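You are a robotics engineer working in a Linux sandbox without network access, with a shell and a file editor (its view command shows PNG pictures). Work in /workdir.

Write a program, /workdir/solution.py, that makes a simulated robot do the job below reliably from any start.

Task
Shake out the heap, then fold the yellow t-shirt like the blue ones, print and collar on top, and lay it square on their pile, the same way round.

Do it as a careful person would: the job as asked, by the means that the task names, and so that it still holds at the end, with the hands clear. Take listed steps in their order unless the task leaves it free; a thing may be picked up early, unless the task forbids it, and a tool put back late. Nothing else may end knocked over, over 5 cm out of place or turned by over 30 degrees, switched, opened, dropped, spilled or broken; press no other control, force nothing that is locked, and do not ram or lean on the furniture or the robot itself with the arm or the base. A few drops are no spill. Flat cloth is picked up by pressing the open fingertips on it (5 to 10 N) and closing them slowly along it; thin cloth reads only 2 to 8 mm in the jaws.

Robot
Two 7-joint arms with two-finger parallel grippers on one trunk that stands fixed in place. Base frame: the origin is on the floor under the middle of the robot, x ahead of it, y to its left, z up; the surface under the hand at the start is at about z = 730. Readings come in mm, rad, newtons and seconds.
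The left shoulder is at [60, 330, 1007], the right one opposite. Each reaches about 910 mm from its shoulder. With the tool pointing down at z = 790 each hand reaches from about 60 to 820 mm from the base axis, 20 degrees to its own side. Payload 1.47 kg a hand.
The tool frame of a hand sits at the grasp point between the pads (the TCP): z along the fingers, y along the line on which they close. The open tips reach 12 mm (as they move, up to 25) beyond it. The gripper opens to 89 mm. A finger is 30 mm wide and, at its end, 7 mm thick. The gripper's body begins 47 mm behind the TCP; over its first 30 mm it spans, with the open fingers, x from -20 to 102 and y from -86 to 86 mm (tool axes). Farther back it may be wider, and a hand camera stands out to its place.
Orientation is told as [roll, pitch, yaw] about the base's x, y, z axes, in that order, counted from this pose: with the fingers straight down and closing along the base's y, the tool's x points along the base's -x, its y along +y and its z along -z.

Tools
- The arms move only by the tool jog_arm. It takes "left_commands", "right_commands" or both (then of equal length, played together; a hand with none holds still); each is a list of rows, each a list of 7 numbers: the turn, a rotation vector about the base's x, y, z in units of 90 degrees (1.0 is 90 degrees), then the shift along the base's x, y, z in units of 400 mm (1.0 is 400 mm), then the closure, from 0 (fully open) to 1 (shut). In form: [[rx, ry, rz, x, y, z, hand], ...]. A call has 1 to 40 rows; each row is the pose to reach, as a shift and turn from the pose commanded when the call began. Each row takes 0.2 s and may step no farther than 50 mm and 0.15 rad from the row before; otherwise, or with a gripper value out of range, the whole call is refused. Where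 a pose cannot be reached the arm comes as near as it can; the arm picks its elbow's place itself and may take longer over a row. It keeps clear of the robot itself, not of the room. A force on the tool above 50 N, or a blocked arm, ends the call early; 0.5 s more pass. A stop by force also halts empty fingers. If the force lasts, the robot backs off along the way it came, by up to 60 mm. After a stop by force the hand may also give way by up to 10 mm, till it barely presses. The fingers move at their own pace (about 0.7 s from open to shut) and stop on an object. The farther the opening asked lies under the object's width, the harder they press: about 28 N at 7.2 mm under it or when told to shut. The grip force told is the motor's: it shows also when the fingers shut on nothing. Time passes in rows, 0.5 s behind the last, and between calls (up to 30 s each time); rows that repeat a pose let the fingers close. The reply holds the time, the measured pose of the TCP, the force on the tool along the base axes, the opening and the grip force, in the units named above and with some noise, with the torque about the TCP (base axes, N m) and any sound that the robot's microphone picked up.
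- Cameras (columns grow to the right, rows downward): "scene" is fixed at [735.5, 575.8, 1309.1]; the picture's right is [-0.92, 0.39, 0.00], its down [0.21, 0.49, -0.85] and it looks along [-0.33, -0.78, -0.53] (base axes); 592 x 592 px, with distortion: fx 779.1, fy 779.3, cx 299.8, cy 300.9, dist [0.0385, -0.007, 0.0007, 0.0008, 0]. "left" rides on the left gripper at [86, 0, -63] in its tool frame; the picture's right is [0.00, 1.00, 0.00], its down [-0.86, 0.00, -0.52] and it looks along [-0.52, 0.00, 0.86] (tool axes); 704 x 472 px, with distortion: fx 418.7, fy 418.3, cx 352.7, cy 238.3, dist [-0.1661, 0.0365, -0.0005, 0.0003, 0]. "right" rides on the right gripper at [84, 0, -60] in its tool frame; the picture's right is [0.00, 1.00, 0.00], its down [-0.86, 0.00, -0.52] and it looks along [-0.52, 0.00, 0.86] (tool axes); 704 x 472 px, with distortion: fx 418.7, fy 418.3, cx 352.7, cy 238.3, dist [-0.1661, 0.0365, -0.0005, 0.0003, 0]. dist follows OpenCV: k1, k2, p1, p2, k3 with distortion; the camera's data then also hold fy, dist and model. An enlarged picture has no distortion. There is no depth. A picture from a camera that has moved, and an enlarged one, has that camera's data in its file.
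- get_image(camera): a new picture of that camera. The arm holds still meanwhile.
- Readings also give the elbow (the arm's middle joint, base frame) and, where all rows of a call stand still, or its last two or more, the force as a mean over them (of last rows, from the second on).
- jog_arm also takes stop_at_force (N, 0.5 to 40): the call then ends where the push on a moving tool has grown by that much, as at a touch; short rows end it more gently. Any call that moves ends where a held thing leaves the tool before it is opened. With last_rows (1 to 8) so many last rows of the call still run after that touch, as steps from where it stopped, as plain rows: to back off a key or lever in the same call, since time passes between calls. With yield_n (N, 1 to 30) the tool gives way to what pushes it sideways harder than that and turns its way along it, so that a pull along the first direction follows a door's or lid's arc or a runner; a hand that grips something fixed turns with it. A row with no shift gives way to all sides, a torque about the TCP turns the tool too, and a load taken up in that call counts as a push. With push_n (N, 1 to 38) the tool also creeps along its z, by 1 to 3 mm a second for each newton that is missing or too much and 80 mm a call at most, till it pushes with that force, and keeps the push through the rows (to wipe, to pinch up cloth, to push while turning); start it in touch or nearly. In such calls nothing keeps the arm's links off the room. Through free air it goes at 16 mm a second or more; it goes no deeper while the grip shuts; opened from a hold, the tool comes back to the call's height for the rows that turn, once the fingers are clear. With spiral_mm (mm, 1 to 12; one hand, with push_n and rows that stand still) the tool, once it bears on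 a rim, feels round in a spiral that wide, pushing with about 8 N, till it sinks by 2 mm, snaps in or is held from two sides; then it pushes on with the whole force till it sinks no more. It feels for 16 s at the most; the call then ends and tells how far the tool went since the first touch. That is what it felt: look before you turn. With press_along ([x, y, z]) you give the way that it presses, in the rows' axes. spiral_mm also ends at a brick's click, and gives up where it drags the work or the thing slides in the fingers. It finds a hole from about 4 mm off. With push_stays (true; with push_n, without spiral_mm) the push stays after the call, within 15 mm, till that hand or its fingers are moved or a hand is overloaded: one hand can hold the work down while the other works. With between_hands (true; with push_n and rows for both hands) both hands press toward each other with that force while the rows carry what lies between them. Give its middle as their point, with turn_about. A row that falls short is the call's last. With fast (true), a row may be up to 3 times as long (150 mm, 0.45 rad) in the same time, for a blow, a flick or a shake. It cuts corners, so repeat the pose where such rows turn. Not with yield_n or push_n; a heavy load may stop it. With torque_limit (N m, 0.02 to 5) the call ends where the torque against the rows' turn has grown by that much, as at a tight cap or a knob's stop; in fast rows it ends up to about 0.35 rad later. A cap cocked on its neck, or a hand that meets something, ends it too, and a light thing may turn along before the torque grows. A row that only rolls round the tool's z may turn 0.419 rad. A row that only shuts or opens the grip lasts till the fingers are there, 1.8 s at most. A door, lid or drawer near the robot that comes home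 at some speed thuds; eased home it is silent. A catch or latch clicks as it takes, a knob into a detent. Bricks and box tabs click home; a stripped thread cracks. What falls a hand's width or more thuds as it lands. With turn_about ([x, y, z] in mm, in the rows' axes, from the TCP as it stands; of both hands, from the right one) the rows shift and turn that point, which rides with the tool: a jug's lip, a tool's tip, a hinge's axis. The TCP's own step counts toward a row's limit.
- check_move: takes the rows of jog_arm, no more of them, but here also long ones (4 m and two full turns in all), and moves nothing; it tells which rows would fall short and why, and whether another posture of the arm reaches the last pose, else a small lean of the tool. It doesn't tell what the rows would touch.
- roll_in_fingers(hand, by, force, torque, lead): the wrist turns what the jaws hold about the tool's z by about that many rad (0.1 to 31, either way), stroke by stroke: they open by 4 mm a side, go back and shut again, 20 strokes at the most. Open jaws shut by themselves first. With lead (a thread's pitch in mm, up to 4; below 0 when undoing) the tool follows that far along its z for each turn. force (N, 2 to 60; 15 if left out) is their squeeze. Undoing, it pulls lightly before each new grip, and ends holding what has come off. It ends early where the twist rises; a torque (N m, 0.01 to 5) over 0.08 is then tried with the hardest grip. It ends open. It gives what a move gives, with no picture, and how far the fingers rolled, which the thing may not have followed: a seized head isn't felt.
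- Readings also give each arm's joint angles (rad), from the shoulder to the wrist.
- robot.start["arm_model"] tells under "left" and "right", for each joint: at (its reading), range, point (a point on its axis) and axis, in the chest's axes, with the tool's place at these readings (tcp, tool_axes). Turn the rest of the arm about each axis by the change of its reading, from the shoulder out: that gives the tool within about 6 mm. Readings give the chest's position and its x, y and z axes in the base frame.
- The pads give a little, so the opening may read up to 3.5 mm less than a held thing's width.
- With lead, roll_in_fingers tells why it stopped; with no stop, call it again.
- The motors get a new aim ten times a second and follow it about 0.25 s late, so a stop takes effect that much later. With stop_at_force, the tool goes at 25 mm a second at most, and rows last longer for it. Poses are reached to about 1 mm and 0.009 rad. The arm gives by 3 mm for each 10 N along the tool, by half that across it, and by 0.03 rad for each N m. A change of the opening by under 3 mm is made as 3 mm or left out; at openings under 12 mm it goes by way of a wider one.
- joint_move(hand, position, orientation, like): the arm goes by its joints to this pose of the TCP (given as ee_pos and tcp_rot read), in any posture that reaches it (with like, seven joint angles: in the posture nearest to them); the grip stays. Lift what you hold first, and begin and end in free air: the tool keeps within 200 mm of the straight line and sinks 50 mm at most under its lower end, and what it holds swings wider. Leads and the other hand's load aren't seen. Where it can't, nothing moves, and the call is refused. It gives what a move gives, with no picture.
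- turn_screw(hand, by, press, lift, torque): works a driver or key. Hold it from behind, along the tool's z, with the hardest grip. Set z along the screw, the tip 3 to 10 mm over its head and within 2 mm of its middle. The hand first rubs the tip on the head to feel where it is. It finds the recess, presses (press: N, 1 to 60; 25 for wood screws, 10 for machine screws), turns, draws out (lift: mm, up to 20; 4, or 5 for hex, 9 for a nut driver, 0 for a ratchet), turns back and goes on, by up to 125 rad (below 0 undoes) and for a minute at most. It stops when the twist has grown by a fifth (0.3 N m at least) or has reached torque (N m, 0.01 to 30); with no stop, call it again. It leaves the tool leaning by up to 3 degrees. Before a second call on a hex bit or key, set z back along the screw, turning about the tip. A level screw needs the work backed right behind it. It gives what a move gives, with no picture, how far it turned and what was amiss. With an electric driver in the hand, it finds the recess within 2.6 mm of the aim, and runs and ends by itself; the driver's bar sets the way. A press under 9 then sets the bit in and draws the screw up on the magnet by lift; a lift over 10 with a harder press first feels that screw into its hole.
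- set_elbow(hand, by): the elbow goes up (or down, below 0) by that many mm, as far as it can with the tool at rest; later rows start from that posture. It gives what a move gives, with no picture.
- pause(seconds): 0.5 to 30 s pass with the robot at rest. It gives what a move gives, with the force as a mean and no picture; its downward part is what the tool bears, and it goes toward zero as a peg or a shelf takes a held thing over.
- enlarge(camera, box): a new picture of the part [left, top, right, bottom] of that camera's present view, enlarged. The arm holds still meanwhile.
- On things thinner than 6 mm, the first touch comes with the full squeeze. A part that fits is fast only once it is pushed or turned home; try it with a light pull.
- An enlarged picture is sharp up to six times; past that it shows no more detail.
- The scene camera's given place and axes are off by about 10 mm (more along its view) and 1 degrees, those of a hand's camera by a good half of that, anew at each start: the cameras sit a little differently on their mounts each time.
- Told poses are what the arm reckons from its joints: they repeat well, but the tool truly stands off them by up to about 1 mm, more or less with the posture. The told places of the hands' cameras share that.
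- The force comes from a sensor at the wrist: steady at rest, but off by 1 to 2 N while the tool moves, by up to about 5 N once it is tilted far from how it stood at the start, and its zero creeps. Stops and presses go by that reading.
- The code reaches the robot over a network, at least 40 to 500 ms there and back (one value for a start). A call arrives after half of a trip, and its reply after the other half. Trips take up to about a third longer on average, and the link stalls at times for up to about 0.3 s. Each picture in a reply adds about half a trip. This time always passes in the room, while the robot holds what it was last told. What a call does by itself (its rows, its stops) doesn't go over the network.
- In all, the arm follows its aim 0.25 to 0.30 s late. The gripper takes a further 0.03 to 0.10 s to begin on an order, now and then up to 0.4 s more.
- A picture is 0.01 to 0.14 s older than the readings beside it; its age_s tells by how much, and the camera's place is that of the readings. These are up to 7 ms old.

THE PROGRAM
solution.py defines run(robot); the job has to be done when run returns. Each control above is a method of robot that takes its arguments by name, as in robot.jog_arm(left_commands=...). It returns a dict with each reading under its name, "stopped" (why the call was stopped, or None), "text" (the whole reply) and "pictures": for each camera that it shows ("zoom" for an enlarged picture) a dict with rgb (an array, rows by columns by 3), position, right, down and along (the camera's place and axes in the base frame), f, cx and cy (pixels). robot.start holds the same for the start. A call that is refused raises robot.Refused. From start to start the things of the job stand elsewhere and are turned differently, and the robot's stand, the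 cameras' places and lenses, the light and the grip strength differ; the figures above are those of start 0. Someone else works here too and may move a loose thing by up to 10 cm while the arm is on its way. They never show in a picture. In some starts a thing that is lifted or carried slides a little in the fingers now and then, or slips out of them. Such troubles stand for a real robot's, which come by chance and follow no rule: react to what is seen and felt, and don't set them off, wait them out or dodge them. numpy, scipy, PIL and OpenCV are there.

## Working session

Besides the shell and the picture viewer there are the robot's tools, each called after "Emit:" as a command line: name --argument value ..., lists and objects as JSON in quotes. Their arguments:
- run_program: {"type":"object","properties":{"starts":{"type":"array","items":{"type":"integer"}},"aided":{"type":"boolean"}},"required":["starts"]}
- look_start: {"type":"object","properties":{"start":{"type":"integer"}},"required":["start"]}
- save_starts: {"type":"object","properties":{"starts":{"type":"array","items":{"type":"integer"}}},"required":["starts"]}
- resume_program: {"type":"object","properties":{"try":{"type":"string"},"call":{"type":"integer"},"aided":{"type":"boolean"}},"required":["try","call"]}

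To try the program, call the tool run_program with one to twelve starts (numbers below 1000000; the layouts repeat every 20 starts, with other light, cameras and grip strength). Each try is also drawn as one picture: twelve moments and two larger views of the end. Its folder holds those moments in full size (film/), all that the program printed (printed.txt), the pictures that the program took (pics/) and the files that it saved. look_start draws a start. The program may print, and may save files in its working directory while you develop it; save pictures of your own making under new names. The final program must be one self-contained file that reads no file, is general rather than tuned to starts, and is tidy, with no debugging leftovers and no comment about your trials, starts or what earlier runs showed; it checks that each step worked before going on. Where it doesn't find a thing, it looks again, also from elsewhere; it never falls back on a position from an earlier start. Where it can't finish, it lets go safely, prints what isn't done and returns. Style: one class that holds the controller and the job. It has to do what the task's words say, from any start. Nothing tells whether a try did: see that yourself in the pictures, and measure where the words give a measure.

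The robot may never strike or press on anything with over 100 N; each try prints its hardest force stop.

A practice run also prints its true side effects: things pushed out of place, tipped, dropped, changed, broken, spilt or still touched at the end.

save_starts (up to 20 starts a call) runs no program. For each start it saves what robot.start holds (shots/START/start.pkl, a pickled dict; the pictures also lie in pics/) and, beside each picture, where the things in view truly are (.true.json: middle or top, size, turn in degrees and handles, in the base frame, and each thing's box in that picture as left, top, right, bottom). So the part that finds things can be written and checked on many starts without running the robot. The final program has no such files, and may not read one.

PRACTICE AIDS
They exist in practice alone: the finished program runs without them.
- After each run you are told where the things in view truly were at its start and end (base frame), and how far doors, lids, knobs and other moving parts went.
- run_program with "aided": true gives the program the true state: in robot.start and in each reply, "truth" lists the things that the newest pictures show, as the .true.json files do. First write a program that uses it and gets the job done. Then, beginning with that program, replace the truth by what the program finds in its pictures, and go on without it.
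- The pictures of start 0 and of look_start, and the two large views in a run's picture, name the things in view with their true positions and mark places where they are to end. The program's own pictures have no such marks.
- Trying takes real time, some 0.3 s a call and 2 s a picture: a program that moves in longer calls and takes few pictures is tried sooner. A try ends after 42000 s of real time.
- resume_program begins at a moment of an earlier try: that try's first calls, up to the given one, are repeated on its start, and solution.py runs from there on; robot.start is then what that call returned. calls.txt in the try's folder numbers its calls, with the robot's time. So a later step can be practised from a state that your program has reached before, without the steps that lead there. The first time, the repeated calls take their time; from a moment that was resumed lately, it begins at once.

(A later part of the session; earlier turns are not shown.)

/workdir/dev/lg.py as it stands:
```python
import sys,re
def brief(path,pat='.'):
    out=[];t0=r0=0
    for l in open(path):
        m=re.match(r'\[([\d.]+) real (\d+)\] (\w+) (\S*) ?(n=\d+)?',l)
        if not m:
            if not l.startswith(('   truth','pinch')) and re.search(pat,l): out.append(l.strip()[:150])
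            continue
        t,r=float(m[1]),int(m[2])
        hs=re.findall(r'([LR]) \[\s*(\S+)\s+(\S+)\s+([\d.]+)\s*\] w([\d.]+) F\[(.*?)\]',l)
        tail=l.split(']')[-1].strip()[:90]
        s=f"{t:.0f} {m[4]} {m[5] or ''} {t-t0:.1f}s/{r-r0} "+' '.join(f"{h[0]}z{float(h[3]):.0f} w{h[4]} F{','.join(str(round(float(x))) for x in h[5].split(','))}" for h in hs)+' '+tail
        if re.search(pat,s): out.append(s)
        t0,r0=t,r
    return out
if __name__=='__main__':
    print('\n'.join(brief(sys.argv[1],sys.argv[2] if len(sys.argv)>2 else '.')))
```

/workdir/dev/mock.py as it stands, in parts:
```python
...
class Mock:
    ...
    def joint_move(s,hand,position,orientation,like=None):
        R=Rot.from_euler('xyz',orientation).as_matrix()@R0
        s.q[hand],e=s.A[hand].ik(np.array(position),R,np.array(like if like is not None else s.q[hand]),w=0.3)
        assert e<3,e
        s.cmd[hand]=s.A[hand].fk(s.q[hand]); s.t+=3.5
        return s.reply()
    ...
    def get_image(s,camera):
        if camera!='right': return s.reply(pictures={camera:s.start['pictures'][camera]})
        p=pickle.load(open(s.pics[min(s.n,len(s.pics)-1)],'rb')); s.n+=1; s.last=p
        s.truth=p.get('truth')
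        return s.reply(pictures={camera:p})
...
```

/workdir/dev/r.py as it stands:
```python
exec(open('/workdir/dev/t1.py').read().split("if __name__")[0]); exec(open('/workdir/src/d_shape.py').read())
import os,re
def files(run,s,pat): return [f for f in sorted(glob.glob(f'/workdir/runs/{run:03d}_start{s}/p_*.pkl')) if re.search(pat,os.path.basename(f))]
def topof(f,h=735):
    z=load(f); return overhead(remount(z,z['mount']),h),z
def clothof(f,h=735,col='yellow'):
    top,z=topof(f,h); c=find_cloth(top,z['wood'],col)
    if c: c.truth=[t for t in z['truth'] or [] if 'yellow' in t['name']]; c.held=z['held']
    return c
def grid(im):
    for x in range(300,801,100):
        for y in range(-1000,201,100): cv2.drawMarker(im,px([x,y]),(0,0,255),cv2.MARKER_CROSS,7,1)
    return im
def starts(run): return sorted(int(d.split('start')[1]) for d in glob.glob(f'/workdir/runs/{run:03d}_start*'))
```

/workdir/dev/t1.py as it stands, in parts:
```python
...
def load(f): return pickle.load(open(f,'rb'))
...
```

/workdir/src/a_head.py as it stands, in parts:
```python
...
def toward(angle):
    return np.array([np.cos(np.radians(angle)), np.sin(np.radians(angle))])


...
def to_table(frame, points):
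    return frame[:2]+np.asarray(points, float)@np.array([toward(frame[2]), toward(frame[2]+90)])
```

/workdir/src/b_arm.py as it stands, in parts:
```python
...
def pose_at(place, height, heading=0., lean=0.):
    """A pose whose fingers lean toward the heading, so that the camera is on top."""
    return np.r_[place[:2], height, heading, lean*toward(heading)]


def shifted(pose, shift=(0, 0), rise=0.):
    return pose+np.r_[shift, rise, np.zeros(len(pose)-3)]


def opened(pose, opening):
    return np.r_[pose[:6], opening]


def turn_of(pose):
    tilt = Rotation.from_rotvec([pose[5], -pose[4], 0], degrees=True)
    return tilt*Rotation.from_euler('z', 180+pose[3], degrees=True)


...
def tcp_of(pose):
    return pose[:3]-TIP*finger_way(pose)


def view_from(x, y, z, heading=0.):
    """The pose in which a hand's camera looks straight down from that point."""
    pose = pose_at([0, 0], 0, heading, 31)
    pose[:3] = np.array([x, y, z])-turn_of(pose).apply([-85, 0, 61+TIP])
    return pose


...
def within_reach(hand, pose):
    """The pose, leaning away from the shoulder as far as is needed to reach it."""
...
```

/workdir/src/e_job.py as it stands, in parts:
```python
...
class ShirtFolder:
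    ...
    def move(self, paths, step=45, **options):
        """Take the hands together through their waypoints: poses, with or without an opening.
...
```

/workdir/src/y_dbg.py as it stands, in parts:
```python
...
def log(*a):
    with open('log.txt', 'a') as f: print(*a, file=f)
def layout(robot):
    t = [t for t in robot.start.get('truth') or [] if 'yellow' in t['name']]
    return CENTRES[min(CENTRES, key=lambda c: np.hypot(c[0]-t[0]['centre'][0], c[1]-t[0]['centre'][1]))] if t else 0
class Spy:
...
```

```bash
cd /workdir; cat > src/x_board.py <<'E'

def tip_drop(opening): return 55-np.sqrt(55**2-(opening/2-9)**2)-0.7
def things(job, y=-640):
    job.move({'right': [shifted(job.pose('right'), rise=90)]+2*[view_from(500, y, 1300)]}, 100)
    T = [t for t in job.robot.get_image(camera='right')['truth'] if 'yellow' not in t['name']]
    log('THINGS', [(t['centre'], t['yaw']) for t in T])
    B = [t for t in T if 'board' in t['name']]
    return np.r_[B[0]['centre'][:2], B[0]['yaw']+90.] if B else None

def run(robot):
    k = layout(robot)
    spy = Spy(robot); job = spy.job = ShirtFolder(spy)
    pose = job.PARK['right']
    job.state = spy.joint_move(hand='right', position=list(tcp_of(pose)), orientation=list(turn_of(pose).as_euler('xyz')), like=[0.1, -0.3, 0, 2.0, 0, 1.3, 0])
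    kind, opening, depth, push = {0: ('open', 60, 4, 0), 1: ('open', 60, 8, 0), 2: ('open', 89, 4, 0), 3: ('shut', 0, 4, 0), 4: ('shut', 0, 8, 0), 5: ('open', 60, 0, 15),
        6: ('open', 40, 6, 0), 8: ('hook', 70, 0, 0), 9: ('hook', 70, 0, 0), 12: ('open', 60, 11, 0), 15: ('open', 75, 6, 0), 17: ('shut', 0, 0, 20)}[k]
    log('VARIANT', k, kind, opening, depth, push)
    home = things(job); near = np.array([430., -450, 0])
    for a, b, way in ((home, near, 1), (None, home, -1)):
        if a is None: a = things(job, -520)
        if a is None: return
        frames = np.linspace(a, b, 6)
        if kind == 'open': path = [pose_at(to_table(f, [0, 113]), 740-tip_drop(opening)-depth, f[2]+90) for f in frames]
        if kind == 'shut': path = [np.r_[to_table(f, [0, 104]), 740-depth, f[2], 15*toward(f[2]-90)] for f in frames]
        if kind == 'hook':
            path = [pose_at(to_table(f, [0, -way*v]), 733-tip_drop(opening), f[2]+90) for f, v in zip([a, *frames], [138]+6*[125])]
            path = [within_reach('right', p) for p in path]
            for p, f in zip(path, [a, *frames]): p[2] += 15*np.sin(np.radians(abs(p[4:6]@toward(f[2]+90))))+42*np.sin(np.radians(abs(p[4:6]@toward(f[2]))))
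            log(path)
        job.move({'right': [opened(shifted(path[0], rise=130), opening), shifted(path[0], rise=30), shifted(path[0], rise=30)]}, 100)
        job.move({'right': [shifted(path[0], rise=depth+2), path[0], path[0]]}, 12)
        job.move({'right': [path[0]]*(4 if push else 0)+path[1:3]}, 20, **({'push_n': push} if push else {}))
        job.move({'right': path[3:]}, 20, **({'push_n': push} if push else {}))
    things(job)
E
cd src; cat a_head.py b_arm.py c_vision.py d_shape.py e_job.py y_dbg.py x_board.py > ../solution.py; python3 -m py_compile ../solution.py
```

```text
(no output)
```

Emit:
run_program --starts '[0,1,2,3,4,5,6,8,9,12,15,17]' --aided true

```text
start 0: the program ran to its end; ended at 8 s after 5 calls; force stops 0; side effects: none; picture: runs/008_start0/film.png
truly, at the start (base frame, mm): yellow t-shirt middle [521.0, -155.0, 758.0], its own corners (two of the hem, then the upper outer ends) [[490.0, -97.0, 732.0], [448.0, -178.0, 732.0], [449.0, -219.0, 731.0], [549.0, -66.0, 731.0]], the middle of its top edge [575.0, -241.0, 732.0], 21% lying open
truly, at the end (base frame, mm): yellow t-shirt middle [521.0, -155.0, 758.0], its own corners (two of the hem, then the upper outer ends) [[490.0, -97.0, 732.0], [448.0, -178.0, 732.0], [449.0, -219.0, 731.0], [549.0, -66.0, 731.0]], the middle of its top edge [575.0, -241.0, 732.0], 21% lying open

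start 1: the program ran to its end; ended at 10 s after 5 calls; force stops 0; side effects: none; picture: runs/008_start1/film.png
truly, at the start (base frame, mm): yellow t-shirt middle [538.0, -153.0, 757.0], its own corners (two of the hem, then the upper outer ends) [[542.0, -144.0, 731.0], [496.0, -181.0, 731.0], [465.0, -205.0, 732.0], [610.0, -97.0, 731.0]], the middle of its top edge [431.0, -160.0, 733.0], 25% lying open
truly, at the end (base frame, mm): yellow t-shirt middle [538.0, -153.0, 757.0], its own corners (two of the hem, then the upper outer ends) [[542.0, -144.0, 731.0], [496.0, -181.0, 731.0], [465.0, -205.0, 732.0], [610.0, -97.0, 731.0]], the middle of its top edge [431.0, -160.0, 733.0], 25% lying open

start 2: the program ran to its end; ended at 9 s after 5 calls; force stops 0; side effects: none; picture: runs/008_start2/film.png
truly, at the start (base frame, mm): yellow t-shirt middle [515.0, -162.0, 758.0], its own corners (two of the hem, then the upper outer ends) [[449.0, -156.0, 732.0], [493.0, -236.0, 732.0], [527.0, -258.0, 731.0], [457.0, -89.0, 731.0]], the middle of its top edge [616.0, -166.0, 732.0], 20% lying open
truly, at the end (base frame, mm): yellow t-shirt middle [515.0, -162.0, 758.0], its own corners (two of the hem, then the upper outer ends) [[449.0, -156.0, 732.0], [493.0, -236.0, 732.0], [527.0, -258.0, 731.0], [457.0, -89.0, 731.0]], the middle of its top edge [616.0, -166.0, 732.0], 20% lying open

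start 3: the program ran to its end; ended at 10 s after 5 calls; force stops 0; side effects: none; picture: runs/008_start3/film.png
truly, at the start (base frame, mm): yellow t-shirt middle [516.0, -151.0, 757.0], its own corners (two of the hem, then the upper outer ends) [[506.0, -145.0, 731.0], [537.0, -195.0, 731.0], [557.0, -230.0, 732.0], [469.0, -71.0, 731.0]], the middle of its top edge [507.0, -258.0, 733.0], 24% lying open
truly, at the end (base frame, mm): yellow t-shirt middle [516.0, -151.0, 757.0], its own corners (two of the hem, then the upper outer ends) [[506.0, -145.0, 731.0], [537.0, -195.0, 731.0], [557.0, -230.0, 732.0], [469.0, -71.0, 731.0]], the middle of its top edge [507.0, -258.0, 733.0], 24% lying open

start 4: the program ran to its end; ended at 9 s after 5 calls; force stops 0; side effects: none; picture: runs/008_start4/film.png
truly, at the start (base frame, mm): yellow t-shirt middle [523.0, -148.0, 757.0], its own corners (two of the hem, then the upper outer ends) [[517.0, -139.0, 731.0], [522.0, -197.0, 731.0], [523.0, -238.0, 732.0], [518.0, -56.0, 731.0]], the middle of its top edge [467.0, -239.0, 733.0], 24% lying open
truly, at the end (base frame, mm): yellow t-shirt middle [523.0, -148.0, 757.0], its own corners (two of the hem, then the upper outer ends) [[517.0, -139.0, 731.0], [522.0, -197.0, 731.0], [523.0, -238.0, 732.0], [518.0, -56.0, 731.0]], the middle of its top edge [467.0, -239.0, 733.0], 24% lying open

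start 5: the program ran to its end; ended at 10 s after 5 calls; force stops 0; side effects: none; picture: runs/008_start5/film.png
truly, at the start (base frame, mm): yellow t-shirt middle [509.0, -159.0, 757.0], its own corners (two of the hem, then the upper outer ends) [[499.0, -159.0, 731.0], [552.0, -183.0, 731.0], [588.0, -201.0, 732.0], [426.0, -119.0, 731.0]], the middle of its top edge [562.0, -252.0, 733.0], 24% lying open
truly, at the end (base frame, mm): yellow t-shirt middle [509.0, -159.0, 757.0], its own corners (two of the hem, then the upper outer ends) [[499.0, -159.0, 731.0], [552.0, -183.0, 731.0], [588.0, -201.0, 732.0], [426.0, -119.0, 731.0]], the middle of its top edge [562.0, -252.0, 733.0], 24% lying open

start 6: the program ran to its end; ended at 8 s after 5 calls; force stops 0; side effects: none; picture: runs/008_start6/film.png
truly, at the start (base frame, mm): yellow t-shirt middle [528.0, -148.0, 757.0], its own corners (two of the hem, then the upper outer ends) [[525.0, -138.0, 731.0], [512.0, -195.0, 731.0], [502.0, -234.0, 732.0], [550.0, -59.0, 731.0]], the middle of its top edge [447.0, -219.0, 733.0], 24% lying open; die sandwich leaflet middle [959.0, 386.0, 863.0], turned -90.0 degrees
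truly, at the end (base frame, mm): yellow t-shirt middle [528.0, -148.0, 757.0], its own corners (two of the hem, then the upper outer ends) [[525.0, -138.0, 731.0], [512.0, -195.0, 731.0], [502.0, -234.0, 732.0], [550.0, -59.0, 731.0]], the middle of its top edge [447.0, -219.0, 733.0], 24% lying open; die sandwich leaflet middle [959.0, 386.0, 863.0], turned -90.0 degrees

start 8: the program ran to its end; ended at 9 s after 5 calls; force stops 0; side effects: none; picture: runs/008_start8/film.png
truly, at the start (base frame, mm): yellow t-shirt middle [516.0, -171.0, 758.0], its own corners (two of the hem, then the upper outer ends) [[465.0, -212.0, 732.0], [553.0, -238.0, 732.0], [593.0, -229.0, 731.0], [423.0, -160.0, 731.0]], the middle of its top edge [590.0, -101.0, 732.0], 20% lying open
truly, at the end (base frame, mm): yellow t-shirt middle [516.0, -171.0, 758.0], its own corners (two of the hem, then the upper outer ends) [[465.0, -212.0, 732.0], [553.0, -238.0, 732.0], [593.0, -229.0, 731.0], [423.0, -160.0, 731.0]], the middle of its top edge [590.0, -101.0, 732.0], 20% lying open

start 9: the program ran to its end; ended at 10 s after 5 calls; force stops 0; side effects: none; picture: runs/008_start9/film.png
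truly, at the start (base frame, mm): yellow t-shirt middle [515.0, -178.0, 757.0], its own corners (two of the hem, then the upper outer ends) [[513.0, -189.0, 731.0], [550.0, -143.0, 731.0], [576.0, -113.0, 732.0], [456.0, -249.0, 731.0]], the middle of its top edge [619.0, -151.0, 733.0], 24% lying open
truly, at the end (base frame, mm): yellow t-shirt middle [515.0, -178.0, 757.0], its own corners (two of the hem, then the upper outer ends) [[513.0, -189.0, 731.0], [550.0, -143.0, 731.0], [576.0, -113.0, 732.0], [456.0, -249.0, 731.0]], the middle of its top edge [619.0, -151.0, 733.0], 24% lying open

start 12: the program ran to its end; ended at 10 s after 5 calls; force stops 0; side effects: none; picture: runs/008_start12/film.png
truly, at the start (base frame, mm): yellow t-shirt middle [533.0, -172.0, 758.0], its own corners (two of the hem, then the upper outer ends) [[585.0, -212.0, 732.0], [589.0, -120.0, 732.0], [571.0, -84.0, 731.0], [545.0, -265.0, 731.0]], the middle of its top edge [447.0, -117.0, 732.0], 20% lying open
truly, at the end (base frame, mm): yellow t-shirt middle [533.0, -172.0, 758.0], its own corners (two of the hem, then the upper outer ends) [[585.0, -212.0, 732.0], [589.0, -120.0, 732.0], [571.0, -84.0, 731.0], [545.0, -265.0, 731.0]], the middle of its top edge [447.0, -117.0, 732.0], 20% lying open

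start 15: the program ran to its end; ended at 10 s after 5 calls; force stops 0; side effects: none; picture: runs/008_start15/film.png
truly, at the start (base frame, mm): yellow t-shirt middle [518.0, -173.0, 758.0], its own corners (two of the hem, then the upper outer ends) [[482.0, -228.0, 732.0], [573.0, -227.0, 732.0], [608.0, -206.0, 731.0], [426.0, -190.0, 731.0]], the middle of its top edge [569.0, -85.0, 732.0], 20% lying open
truly, at the end (base frame, mm): yellow t-shirt middle [518.0, -173.0, 758.0], its own corners (two of the hem, then the upper outer ends) [[482.0, -228.0, 732.0], [573.0, -227.0, 732.0], [608.0, -206.0, 731.0], [426.0, -190.0, 731.0]], the middle of its top edge [569.0, -85.0, 732.0], 20% lying open

start 17: the program ran to its end; ended at 8 s after 5 calls; force stops 0; side effects: none; picture: runs/008_start17/film.png
truly, at the start (base frame, mm): yellow t-shirt middle [531.0, -156.0, 758.0], its own corners (two of the hem, then the upper outer ends) [[561.0, -98.0, 732.0], [470.0, -109.0, 732.0], [438.0, -133.0, 731.0], [620.0, -129.0, 731.0]], the middle of its top edge [490.0, -249.0, 732.0], 20% lying open
truly, at the end (base frame, mm): yellow t-shirt middle [531.0, -156.0, 758.0], its own corners (two of the hem, then the upper outer ends) [[561.0, -98.0, 732.0], [470.0, -109.0, 732.0], [438.0, -133.0, 731.0], [620.0, -129.0, 731.0]], the middle of its top edge [490.0, -249.0, 732.0], 20% lying open
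```

```bash
cd /workdir; cut -c1-250 runs/008_start0/log.txt; cd src; sed -i 's/view_from(500, y, 1300)/view_from(500, y-60, 1150)/; s/things(job, -520)/things(job, -480)/' x_board.py; python3 - <<'E'
s=open('/workdir/src/x_board.py').read()
s=s.replace("def things(job, y=-640):","def things(job, y=-640, again=True):")
s=s.replace("    return np.r_[B[0]","    if not B and again:\n        job.move({'right': 2*[view_from(500, y+60, 1200)]}, 100); return things(job, y+120, False)\n    return np.r_[B[0]")
open('/workdir/src/x_board.py','w').write(s)
E
python3 - <<'E'
import pickle,glob
for s in (0,9):
  for f in sorted(glob.glob(f'/workdir/runs/007_start{s}/p_0[01]*'))[:11]:
    z=pickle.load(open(f,'rb')); print(f[-28:],z['position'].round() if hasattr(z['position'],'round') else z['position'],[t['name'][-6:] for t in z['truth']])
E
```

```text
[3.8 real 12] jog run n=0 R [ 450.3 -250.  1123.5] w88.8 F[-0.3, -0.3, -0.2] q[ 0.1 -0.3  0.1  1.9  0.   1.5  0.2]
VARIANT 0 open 60 4 0
[6.0 real 19] jog things n=7 R [ 457.9 -640.3 1204.5] w88.8 F[0.1, -0.2, 0.2] q[-0.1 -0.2 -0.6  1.7  0.2  1.2 -0.8]
THINGS [([478.0, -712.0, 772.0], -75.0)]
[7.8 real 26] jog things n=4 R [ 458.8 -519.2 1203.7] w88.8 F[-0.1, -0.1, 0.4] q[-0.1 -0.5 -0.4  2.   0.1  1.1 -0.4]
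THINGS []
t0/p_000_right_get_ready.pkl [ 500. -619. 1149.] ['-shirt', '-shirt', '-shirt', ' board']
t0/p_001_right_get_ready.pkl [ 498. -702. 1230.] ['-shirt', '-shirt', '-shirt', ' board']
t0/p_002_right_get_ready.pkl [ 500. -431. 1399.] ['-shirt']
t0/p_003_right_get_ready.pkl [ 519. -172. 1229.] ['-shirt']
t0/p_004_right_find_pile.pkl [ 500. -702. 1350.] ['-shirt']
rt0/p_005_zoom_find_pile.pkl [ 500. -702. 1349.] ['-shirt']
t0/p_006_right_find_pile.pkl [ 434. -554. 1200.] ['-shirt', '-shirt', '-shirt', ' board']
rt0/p_007_zoom_find_pile.pkl [ 434. -554. 1200.] ['-shirt', '-shirt', '-shirt', ' board']
t0/p_008_right_find_pile.pkl [ 454. -714. 1199.] ['-shirt', '-shirt', '-shirt', ' board']
rt0/p_009_zoom_find_pile.pkl [ 454. -714. 1199.] ['-shirt', '-shirt', '-shirt', ' board']
rt0/p_010_right_lay_flat.pkl [ 479. -201. 1450.] ['-shirt']
t9/p_000_right_get_ready.pkl [ 501. -619. 1153.] ['-shirt', '-shirt', '-shirt', ' board']
t9/p_001_right_get_ready.pkl [ 500. -701. 1233.] ['-shirt', '-shirt', '-shirt', ' board']
t9/p_002_right_get_ready.pkl [ 501. -429. 1403.] ['-shirt']
t9/p_003_right_get_ready.pkl [ 521. -170. 1232.] ['-shirt']
t9/p_004_right_find_pile.pkl [ 501. -701. 1353.] ['-shirt']
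rt9/p_005_zoom_find_pile.pkl [ 501. -701. 1353.] ['-shirt']
t9/p_006_right_find_pile.pkl [ 454. -690. 1203.] ['-shirt', '-shirt', '-shirt', ' board']
rt9/p_007_zoom_find_pile.pkl [ 454. -690. 1203.] ['-shirt', '-shirt', '-shirt', ' board']
t9/p_008_right_find_pile.pkl [ 475. -850. 1203.] ['-shirt', '-shirt', '-shirt', ' board']
rt9/p_009_zoom_find_pile.pkl [ 475. -850. 1203.] ['-shirt', '-shirt', '-shirt', ' board']
rt9/p_010_right_lay_flat.pkl [ 480. -200. 1453.] ['-shirt']
```

```bash
cd /workdir/src; sed -i 's/view_from(500, y-60, 1150)/view_from(460, y-30, 1170)/' x_board.py; cat a_head.py b_arm.py c_vision.py d_shape.py e_job.py y_dbg.py x_board.py > ../solution.py; python3 -m py_compile ../solution.py
```

```text
(no output)
```

Emit:
run_program --starts '[0,1,2,3,4,5,6,8,9,12]' --aided true

```text
start 0: the program ran to its end; ended at 29 s after 15 calls; force stops 0; side effects: none; picture: runs/009_start0/film.png
truly, at the start (base frame, mm): yellow t-shirt middle [521.0, -155.0, 758.0], its own corners (two of the hem, then the upper outer ends) [[490.0, -97.0, 732.0], [448.0, -178.0, 732.0], [449.0, -219.0, 731.0], [549.0, -66.0, 731.0]], the middle of its top edge [575.0, -241.0, 732.0], 21% lying open
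truly, at the end (base frame, mm): yellow t-shirt middle [521.0, -155.0, 758.0], its own corners (two of the hem, then the upper outer ends) [[490.0, -97.0, 732.0], [448.0, -178.0, 732.0], [449.0, -219.0, 731.0], [549.0, -66.0, 731.0]], the middle of its top edge [575.0, -241.0, 732.0], 21% lying open; folded blue t-shirt middle [478.0, -712.0, 772.0], turned -75.0 degrees; folded blue t-shirt middle [488.0, -699.0, 750.0], turned -77.0 degrees; shirt board middle [482.0, -706.0, 735.0], turned -76.0 degrees

start 1: the program ran to its end; ended at 31 s after 15 calls; force stops 0; side effects: none; picture: runs/009_start1/film.png
truly, at the start (base frame, mm): yellow t-shirt middle [538.0, -153.0, 757.0], its own corners (two of the hem, then the upper outer ends) [[542.0, -144.0, 731.0], [496.0, -181.0, 731.0], [465.0, -205.0, 732.0], [610.0, -97.0, 731.0]], the middle of its top edge [431.0, -160.0, 733.0], 25% lying open
truly, at the end (base frame, mm): yellow t-shirt middle [538.0, -153.0, 757.0], its own corners (two of the hem, then the upper outer ends) [[542.0, -144.0, 731.0], [496.0, -181.0, 731.0], [465.0, -205.0, 732.0], [610.0, -97.0, 731.0]], the middle of its top edge [431.0, -160.0, 733.0], 25% lying open; folded blue t-shirt middle [520.0, -748.0, 772.0], turned -67.0 degrees; folded blue t-shirt middle [528.0, -741.0, 750.0], turned -69.0 degrees; shirt board middle [523.0, -741.0, 735.0], turned -68.0 degrees

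start 2: the program ran to its end; ended at 28 s after 15 calls; force stops 0; side effects: none; picture: runs/009_start2/film.png
truly, at the start (base frame, mm): yellow t-shirt middle [515.0, -162.0, 758.0], its own corners (two of the hem, then the upper outer ends) [[449.0, -156.0, 732.0], [493.0, -236.0, 732.0], [527.0, -258.0, 731.0], [457.0, -89.0, 731.0]], the middle of its top edge [616.0, -166.0, 732.0], 20% lying open
truly, at the end (base frame, mm): yellow t-shirt middle [515.0, -162.0, 758.0], its own corners (two of the hem, then the upper outer ends) [[449.0, -156.0, 732.0], [493.0, -236.0, 732.0], [527.0, -258.0, 731.0], [457.0, -89.0, 731.0]], the middle of its top edge [616.0, -166.0, 732.0], 20% lying open; folded blue t-shirt middle [505.0, -743.0, 772.0], turned -93.0 degrees; folded blue t-shirt middle [515.0, -743.0, 750.0], turned -95.0 degrees; shirt board middle [511.0, -739.0, 735.0], turned -94.0 degrees

start 3: the program ran to its end; ended at 27 s after 15 calls; force stops 0; side effects: none; picture: runs/009_start3/film.png
truly, at the start (base frame, mm): yellow t-shirt middle [516.0, -151.0, 757.0], its own corners (two of the hem, then the upper outer ends) [[506.0, -145.0, 731.0], [537.0, -195.0, 731.0], [557.0, -230.0, 732.0], [469.0, -71.0, 731.0]], the middle of its top edge [507.0, -258.0, 733.0], 24% lying open
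truly, at the end (base frame, mm): yellow t-shirt middle [516.0, -151.0, 757.0], its own corners (two of the hem, then the upper outer ends) [[506.0, -145.0, 731.0], [537.0, -195.0, 731.0], [557.0, -230.0, 732.0], [469.0, -71.0, 731.0]], the middle of its top edge [507.0, -258.0, 733.0], 24% lying open; folded blue t-shirt middle [486.0, -711.0, 772.0], turned -107.0 degrees; folded blue t-shirt middle [495.0, -710.0, 750.0], turned -110.0 degrees; shirt board middle [492.0, -709.0, 735.0], turned -109.0 degrees

start 4: the program ran to its end; ended at 25 s after 15 calls; force stops 2, the hardest at 63 N; side effects: none; picture: runs/009_start4/film.png
truly, at the start (base frame, mm): yellow t-shirt middle [523.0, -148.0, 757.0], its own corners (two of the hem, then the upper outer ends) [[517.0, -139.0, 731.0], [522.0, -197.0, 731.0], [523.0, -238.0, 732.0], [518.0, -56.0, 731.0]], the middle of its top edge [467.0, -239.0, 733.0], 24% lying open
truly, at the end (base frame, mm): yellow t-shirt middle [523.0, -148.0, 757.0], its own corners (two of the hem, then the upper outer ends) [[517.0, -139.0, 731.0], [522.0, -197.0, 731.0], [523.0, -238.0, 732.0], [518.0, -56.0, 731.0]], the middle of its top edge [467.0, -239.0, 733.0], 24% lying open; folded blue t-shirt middle [527.0, -725.0, 772.0], turned -69.0 degrees; folded blue t-shirt middle [535.0, -717.0, 750.0], turned -71.0 degrees; shirt board middle [530.0, -719.0, 735.0], turned -70.0 degrees

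start 5: the program ran to its end; ended at 33 s after 15 calls; force stops 0; side effects: none; picture: runs/009_start5/film.png
truly, at the start (base frame, mm): yellow t-shirt middle [509.0, -159.0, 757.0], its own corners (two of the hem, then the upper outer ends) [[499.0, -159.0, 731.0], [552.0, -183.0, 731.0], [588.0, -201.0, 732.0], [426.0, -119.0, 731.0]], the middle of its top edge [562.0, -252.0, 733.0], 24% lying open
truly, at the end (base frame, mm): yellow t-shirt middle [509.0, -159.0, 757.0], its own corners (two of the hem, then the upper outer ends) [[499.0, -159.0, 731.0], [552.0, -183.0, 731.0], [588.0, -201.0, 732.0], [426.0, -119.0, 731.0]], the middle of its top edge [562.0, -252.0, 733.0], 24% lying open; folded blue t-shirt middle [477.0, -803.0, 772.0], turned -114.0 degrees; folded blue t-shirt middle [486.0, -798.0, 750.0], turned -117.0 degrees; shirt board middle [484.0, -801.0, 735.0], turned -116.0 degrees

start 6: the program ran to its end; ended at 29 s after 15 calls; force stops 0; side effects: none; picture: runs/009_start6/film.png
truly, at the start (base frame, mm): yellow t-shirt middle [528.0, -148.0, 757.0], its own corners (two of the hem, then the upper outer ends) [[525.0, -138.0, 731.0], [512.0, -195.0, 731.0], [502.0, -234.0, 732.0], [550.0, -59.0, 731.0]], the middle of its top edge [447.0, -219.0, 733.0], 24% lying open; die sandwich leaflet middle [959.0, 386.0, 863.0], turned -90.0 degrees
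truly, at the end (base frame, mm): yellow t-shirt middle [528.0, -148.0, 757.0], its own corners (two of the hem, then the upper outer ends) [[525.0, -138.0, 731.0], [512.0, -195.0, 731.0], [502.0, -234.0, 732.0], [550.0, -59.0, 731.0]], the middle of its top edge [447.0, -219.0, 733.0], 24% lying open; folded blue t-shirt middle [511.0, -769.0, 772.0], turned -94.0 degrees; folded blue t-shirt middle [521.0, -770.0, 750.0], turned -96.0 degrees; shirt board middle [516.0, -765.0, 735.0], turned -95.0 degrees; die sandwich leaflet middle [959.0, 386.0, 863.0], turned -90.0 degrees

start 8: the program ran to its end; ended at 32 s after 15 calls; force stops 0; side effects: none; picture: runs/009_start8/film.png
truly, at the start (base frame, mm): yellow t-shirt middle [516.0, -171.0, 758.0], its own corners (two of the hem, then the upper outer ends) [[465.0, -212.0, 732.0], [553.0, -238.0, 732.0], [593.0, -229.0, 731.0], [423.0, -160.0, 731.0]], the middle of its top edge [590.0, -101.0, 732.0], 20% lying open
truly, at the end (base frame, mm): yellow t-shirt middle [516.0, -171.0, 758.0], its own corners (two of the hem, then the upper outer ends) [[465.0, -212.0, 732.0], [553.0, -238.0, 732.0], [593.0, -229.0, 731.0], [423.0, -160.0, 731.0]], the middle of its top edge [590.0, -101.0, 732.0], 20% lying open; folded blue t-shirt middle [512.0, -777.0, 772.0], turned -59.0 degrees; folded blue t-shirt middle [518.0, -772.0, 750.0], turned -62.0 degrees; shirt board middle [515.0, -771.0, 735.0], turned -60.0 degrees

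start 9: the program ran to its end; ended at 37 s after 15 calls; force stops 0; side effects: none; picture: runs/009_start9/film.png
truly, at the start (base frame, mm): yellow t-shirt middle [515.0, -178.0, 757.0], its own corners (two of the hem, then the upper outer ends) [[513.0, -189.0, 731.0], [550.0, -143.0, 731.0], [576.0, -113.0, 732.0], [456.0, -249.0, 731.0]], the middle of its top edge [619.0, -151.0, 733.0], 24% lying open
truly, at the end (base frame, mm): yellow t-shirt middle [515.0, -179.0, 757.0], its own corners (two of the hem, then the upper outer ends) [[513.0, -189.0, 731.0], [550.0, -143.0, 731.0], [576.0, -113.0, 732.0], [456.0, -249.0, 731.0]], the middle of its top edge [619.0, -151.0, 733.0], 24% lying open; folded blue t-shirt middle [465.0, -852.0, 772.0], turned -98.0 degrees; folded blue t-shirt middle [477.0, -860.0, 750.0], turned -103.0 degrees; shirt board middle [473.0, -856.0, 735.0], turned -102.0 degrees

start 12: the program ran to its end; ended at 31 s after 15 calls; force stops 2, the hardest at 60 N; side effects: none; picture: runs/009_start12/film.png
truly, at the start (base frame, mm): yellow t-shirt middle [533.0, -172.0, 758.0], its own corners (two of the hem, then the upper outer ends) [[585.0, -212.0, 732.0], [589.0, -120.0, 732.0], [571.0, -84.0, 731.0], [545.0, -265.0, 731.0]], the middle of its top edge [447.0, -117.0, 732.0], 20% lying open
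truly, at the end (base frame, mm): yellow t-shirt middle [533.0, -172.0, 758.0], its own corners (two of the hem, then the upper outer ends) [[585.0, -212.0, 732.0], [589.0, -120.0, 732.0], [571.0, -84.0, 731.0], [545.0, -265.0, 731.0]], the middle of its top edge [447.0, -117.0, 732.0], 20% lying open; folded blue t-shirt middle [449.0, -740.0, 772.0], turned -82.0 degrees; folded blue t-shirt middle [461.0, -729.0, 750.0], turned -84.0 degrees; shirt board middle [454.0, -734.0, 735.0], turned -83.0 degrees
```

```bash
cd /workdir; for s in 0 1 2 3 4 5 6 8 9 12; do grep -h "VARIANT\|THINGS" runs/009_start$s/log.txt | cut -c1-150; python3 dev/lg.py runs/009_start$s/log.txt ' run n=' | sed -n '3,5p;7,9p' | cut -c1-130; done
```

```text
VARIANT 0 open 60 4 0
THINGS [([478.0, -712.0, 772.0], -75.0), ([488.0, -699.0, 750.0], -77.0), ([482.0, -706.0, 735.0], -76.0)]
THINGS [([478.0, -712.0, 772.0], -75.0), ([488.0, -699.0, 750.0], -77.0), ([482.0, -706.0, 735.0], -76.0)]
THINGS [([478.0, -712.0, 772.0], -75.0), ([488.0, -699.0, 750.0], -77.0), ([482.0, -706.0, 735.0], -76.0)]
12 run n=5 2.7s/11 Rz762 w55.2 F-3,3,13 
14 run n=6 1.9s/7 Rz751 w59.5 F0,-2,3 
16 run n=9 2.4s/6 Rz756 w59.5 F0,0,0 
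25 run n=5 1.7s/6 Rz761 w60.8 F-3,2,11 
26 run n=2 1.6s/10 Rz762 w57.3 F-2,3,21 
28 run n=3 1.8s/12 Rz759 w63.7 F-4,4,29 
VARIANT 1 open 60 8 0
THINGS [([520.0, -748.0, 772.0], -67.0), ([528.0, -741.0, 750.0], -69.0), ([523.0, -741.0, 735.0], -68.0)]
THINGS [([520.0, -748.0, 772.0], -67.0), ([528.0, -741.0, 750.0], -69.0), ([523.0, -741.0, 735.0], -68.0)]
THINGS [([520.0, -748.0, 772.0], -67.0), ([528.0, -741.0, 750.0], -69.0), ([523.0, -741.0, 735.0], -68.0)]
11 run n=4 2.1s/10 Rz762 w56.4 F-4,4,17 
13 run n=8 2.1s/9 Rz751 w60.5 F0,0,2 stopped in row 3 (right hand): the held thing left the tool; the commanded pose is now the
17 run n=15 3.8s/9 Rz752 w60.1 F0,0,1 
25 run n=4 2.2s/10 Rz762 w57.2 F-4,3,17 
27 run n=2 2.0s/13 Rz758 w63.2 F-3,5,26 
29 run n=3 1.9s/11 Rz756 w68.4 F0,5,31 
VARIANT 2 open 89 4 0
THINGS [([505.0, -743.0, 772.0], -93.0), ([515.0, -743.0, 750.0], -95.0), ([511.0, -739.0, 735.0], -94.0)]
THINGS [([505.0, -743.0, 772.0], -93.0), ([515.0, -743.0, 750.0], -95.0), ([511.0, -739.0, 735.0], -94.0)]
THINGS [([505.0, -743.0, 772.0], -93.0), ([515.0, -743.0, 750.0], -95.0), ([511.0, -739.0, 735.0], -94.0)]
10 run n=5 1.7s/5 Rz752 w89.2 F-2,2,8 
13 run n=8 2.3s/8 Rz744 w88.8 F0,0,0 
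16 run n=12 3.1s/10 Rz747 w88.8 F0,0,0 
23 run n=4 1.5s/6 Rz753 w89.2 F-4,2,11 
24 run n=2 1.1s/6 Rz753 w89.5 F-6,3,19 
25 run n=3 1.3s/9 Rz752 w89.5 F-7,4,25 
VARIANT 3 shut 0 4 0
THINGS [([486.0, -712.0, 772.0], -107.0), ([495.0, -710.0, 750.0], -110.0), ([492.0, -709.0, 735.0], -109.0)]
THINGS [([486.0, -711.0, 772.0], -107.0), ([495.0, -710.0, 750.0], -110.0), ([492.0, -709.0, 735.0], -109.0)]
THINGS [([486.0, -711.0, 772.0], -107.0), ([495.0, -710.0, 750.0], -110.0), ([492.0, -709.0, 735.0], -109.0)]
10 run n=4 1.6s/7 Rz765 w0.0 F-5,3,11 
12 run n=6 1.9s/9 Rz755 w0.0 F0,-1,2 
14 run n=9 2.6s/7 Rz758 w0.0 F0,0,0 
21 run n=4 1.6s/7 Rz765 w0.0 F-3,4,10 
22 run n=2 1.2s/7 Rz764 w0.0 F-7,7,21 
24 run n=3 1.4s/7 Rz764 w0.0 F-11,11,33 
VARIANT 4 shut 0 8 0
THINGS [([527.0, -725.0, 772.0], -69.0), ([535.0, -717.0, 750.0], -71.0), ([530.0, -719.0, 735.0], -70.0)]
THINGS [([527.0, -725.0, 772.0], -69.0), ([535.0, -717.0, 750.0], -71.0), ([530.0, -719.0, 735.0], -70.0)]
THINGS [([527.0, -725.0, 772.0], -69.0), ([535.0, -717.0, 750.0], -71.0), ([530.0, -719.0, 735.0], -70.0)]
10 run n=4 1.6s/7 Rz765 w0.0 F-6,6,18 
11 run n=6 1.3s/8 Rz755 w0.0 F0,1,4 stops so far: 1, the hardest at 50 N stopped in row 3 (right hand): the force on the tool 
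15 run n=14 3.6s/9 Rz755 w0.0 F1,0,2 stops so far: 1, the hardest at 50 N
21 run n=4 1.6s/7 Rz764 w0.0 F-10,4,21 stops so far: 1, the hardest at 50 N
22 run n=2 1.2s/7 Rz764 w0.3 F-17,9,39 stops so far: 1, the hardest at 50 N
23 run n=3 1.1s/7 Rz765 w0.0 F-4,2,8 stops so far: 2, the hardest at 63 N stopped in row 2 (right hand): the force on the tool 
VARIANT 5 open 60 0 15
THINGS [([477.0, -803.0, 772.0], -114.0), ([486.0, -798.0, 750.0], -117.0), ([484.0, -801.0, 735.0], -116.0)]
THINGS [([477.0, -803.0, 772.0], -114.0), ([486.0, -798.0, 750.0], -117.0), ([484.0, -801.0, 735.0], -116.0)]
THINGS [([477.0, -803.0, 772.0], -114.0), ([486.0, -798.0, 750.0], -117.0), ([484.0, -801.0, 735.0], -116.0)]
12 run n=5 2.1s/6 Rz761 w60.0 F0,0,2 
16 run n=12 4.1s/18 Rz750 w59.3 F-2,-4,17 
18 run n=13 1.6s/4 Rz751 w57.2 F0,0,4 stopped in row 3 (right hand): the held thing left the tool; the commanded pose is now the
25 run n=5 2.0s/8 Rz761 w60.8 F0,0,2 
28 run n=6 3.0s/17 Rz758 w69.9 F1,1,10 
31 run n=3 2.3s/14 Rz761 w57.2 F-3,4,16 
VARIANT 6 open 40 6 0
THINGS [([511.0, -769.0, 772.0], -94.0), ([521.0, -770.0, 750.0], -96.0), ([516.0, -765.0, 735.0], -95.0), ([959.0, 386.0, 863.0], -90.0)]
THINGS [([511.0, -769.0, 772.0], -94.0), ([521.0, -770.0, 750.0], -96.0), ([959.0, 386.0, 863.0], -90.0), ([516.0, -765.0, 735.0], -95.0)]
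THINGS [([511.0, -769.0, 772.0], -94.0), ([521.0, -770.0, 750.0], -96.0), ([516.0, -765.0, 735.0], -95.0), ([959.0, 386.0, 863.0], -90.0)]
11 run n=4 2.2s/8 Rz766 w35.2 F-2,3,14 
13 run n=8 2.3s/9 Rz755 w40.3 F0,-7,11 
16 run n=12 3.2s/9 Rz755 w40.3 F0,-6,10 
24 run n=4 1.6s/6 Rz763 w40.6 F-2,2,9 
25 run n=2 1.7s/10 Rz764 w37.1 F0,3,13 
26 run n=3 1.2s/7 Rz764 w36.8 F-1,2,5 stopped in row 2 (right hand): the held thing left the tool; the commanded pose is now the
VARIANT 8 hook 70 0 0
THINGS [([510.0, -778.0, 772.0], -60.0), ([516.0, -773.0, 750.0], -62.0), ([513.0, -771.0, 735.0], -61.0)]
THINGS [([423.0, -453.0, 772.0], -89.0), ([433.0, -449.0, 750.0], -91.0), ([428.0, -449.0, 735.0], -90.0)]
THINGS [([512.0, -777.0, 772.0], -59.0), ([518.0, -772.0, 750.0], -62.0), ([515.0, -771.0, 735.0], -60.0)]
11 run n=5 1.6s/4 Rz759 w69.9 F0,0,0 
12 run n=5 1.7s/7 Rz752 w69.9 F0,-2,0 
16 run n=16 3.8s/17 Rz751 w69.9 F1,-2,0 
23 run n=5 1.7s/4 Rz751 w69.9 F0,0,0 
24 run n=5 1.6s/7 Rz751 w69.9 F0,3,0 
29 run n=16 4.6s/23 Rz751 w69.9 F0,0,0 
VARIANT 9 hook 70 0 0
THINGS [([498.0, -854.0, 772.0], -87.0), ([510.0, -848.0, 750.0], -89.0), ([503.0, -849.0, 735.0], -88.0)]
THINGS [([439.0, -451.0, 772.0], -102.0), ([450.0, -457.0, 750.0], -108.0), ([447.0, -456.0, 735.0], -107.0)]
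THINGS [([465.0, -852.0, 772.0], -98.0), ([477.0, -860.0, 750.0], -103.0), ([473.0, -856.0, 735.0], -102.0)]
12 run n=5 1.9s/5 Rz764 w69.9 F0,0,0 
14 run n=6 2.1s/9 Rz758 w70.3 F1,-6,4 
19 run n=20 5.1s/33 Rz750 w71.8 F-2,-7,13 
27 run n=5 1.9s/26 Rz751 w69.9 F0,0,0 
29 run n=5 1.9s/28 Rz751 w69.9 F0,1,0 
33 run n=16 4.1s/15 Rz751 w69.9 F0,1,0 
VARIANT 12 open 60 11 0
THINGS [([449.0, -740.0, 772.0], -82.0), ([461.0, -729.0, 750.0], -84.0), ([454.0, -734.0, 735.0], -83.0)]
THINGS [([449.0, -740.0, 772.0], -82.0), ([461.0, -729.0, 750.0], -84.0), ([454.0, -734.0, 735.0], -83.0)]
THINGS [([449.0, -740.0, 772.0], -82.0), ([461.0, -729.0, 750.0], -84.0), ([454.0, -734.0, 735.0], -83.0)]
12 run n=5 2.4s/12 Rz762 w58.5 F-5,6,25 
13 run n=7 1.5s/8 Rz750 w60.5 F0,2,4 stops so far: 1, the hardest at 50 N stopped in row 4 (right hand): the force on the tool 
17 run n=14 3.7s/8 Rz751 w60.8 F0,-6,10 stops so far: 1, the hardest at 50 N
25 run n=5 2.4s/11 Rz762 w57.7 F-4,3,25 stops so far: 1, the hardest at 50 N
26 run n=2 1.2s/7 Rz761 w61.3 F-7,7,47 stops so far: 1, the hardest at 50 N
27 run n=3 1.1s/5 Rz762 w58.0 F-2,2,7 stops so far: 2, the hardest at 60 N stopped in row 2 (right hand): the force on the tool 
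```

```bash
cd /workdir; cat dev/t9.py; python3 dev/t9.py 7 1 4 5 8 2; for s in 0 6 12 17 15 8; do python3 - $s <<'E'
import pickle,glob,sys
fs=sorted(glob.glob(f'/workdir/runs/007_start{sys.argv[1]}/p_*.pkl'))
T=[[(t['centre'][:2],t['yaw']) for t in pickle.load(open(f,'rb'))['truth'] or [] if 'blue' in t['name'] and t['centre'][2]>765] for f in fs]
T=[t for t in T if t]; print(sys.argv[1],T[0],T[-1])
E
done
```

```text
exec(open('/workdir/dev/r.py').read())
run=int(sys.argv[1]); ims=[]; N=8
for s in map(int,sys.argv[2:]):
    L=open(f'/workdir/runs/{run:03d}_start{s}/log.txt').read().split('\n')
    row=[]
    for f in files(run,s,'zoom_lay_flat')[:N]:
        n=int(os.path.basename(f)[2:5]); top,z=topof(f); im=top.copy()
        i=[k for k,l in enumerate(L) if l.startswith(f'   pic {n} zoom')][0]; note=''
        for l in L[i+1:]:
            if 'zoom' in l: break
            if l.startswith('SPREAD'):
                note+='H' if l.split()[1]=='True' else 'S'
                for a,col in zip(re.findall(r'array\(\[(.*?)\]\)',l),((255,0,0),(0,0,255))):
                    p=np.array([float(x) for x in a.split(',')]); cv2.line(im,px(p[:2]+16*toward(p[3]+90)),px(p[:2]-16*toward(p[3]+90)),col,4)
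            if 'left the tool' in l: note+='!'
            if 'put_down' in l and 'P' not in note: note+='P'
            if 'out of reach' in l: note+='R'
            if 'other arm' in l: note+='A'
        t=[t for t in z['truth'] or [] if 'yellow' in t['name']]
        if t:
            for k,c in enumerate(t[0]['own_corners']): cv2.circle(im,px(c),7,(0,160,0) if k<2 else (255,0,255),2)
        row.append(crop(im,f'{s} {note}',830,270,130,-500))
    ims+=row+[np.zeros_like(row[0])]*(N-len(row))
sheet(ims,N,'a',0.49)
0 [([478.0, -712.0], -75.0)] [([478.0, -712.0], -75.0)]
6 [([511.0, -769.0], -94.0)] [([511.0, -769.0], -94.0)]
12 [([449.0, -740.0], -82.0)] [([449.0, -740.0], -82.0)]
17 [([526.0, -775.0], -90.0)] [([525.0, -775.0], -90.0)]
15 [([458.0, -753.0], -104.0)] [([473.0, -757.0], -104.0)]
8 [([510.0, -778.0], -60.0)] [([510.0, -778.0], -60.0)]
```

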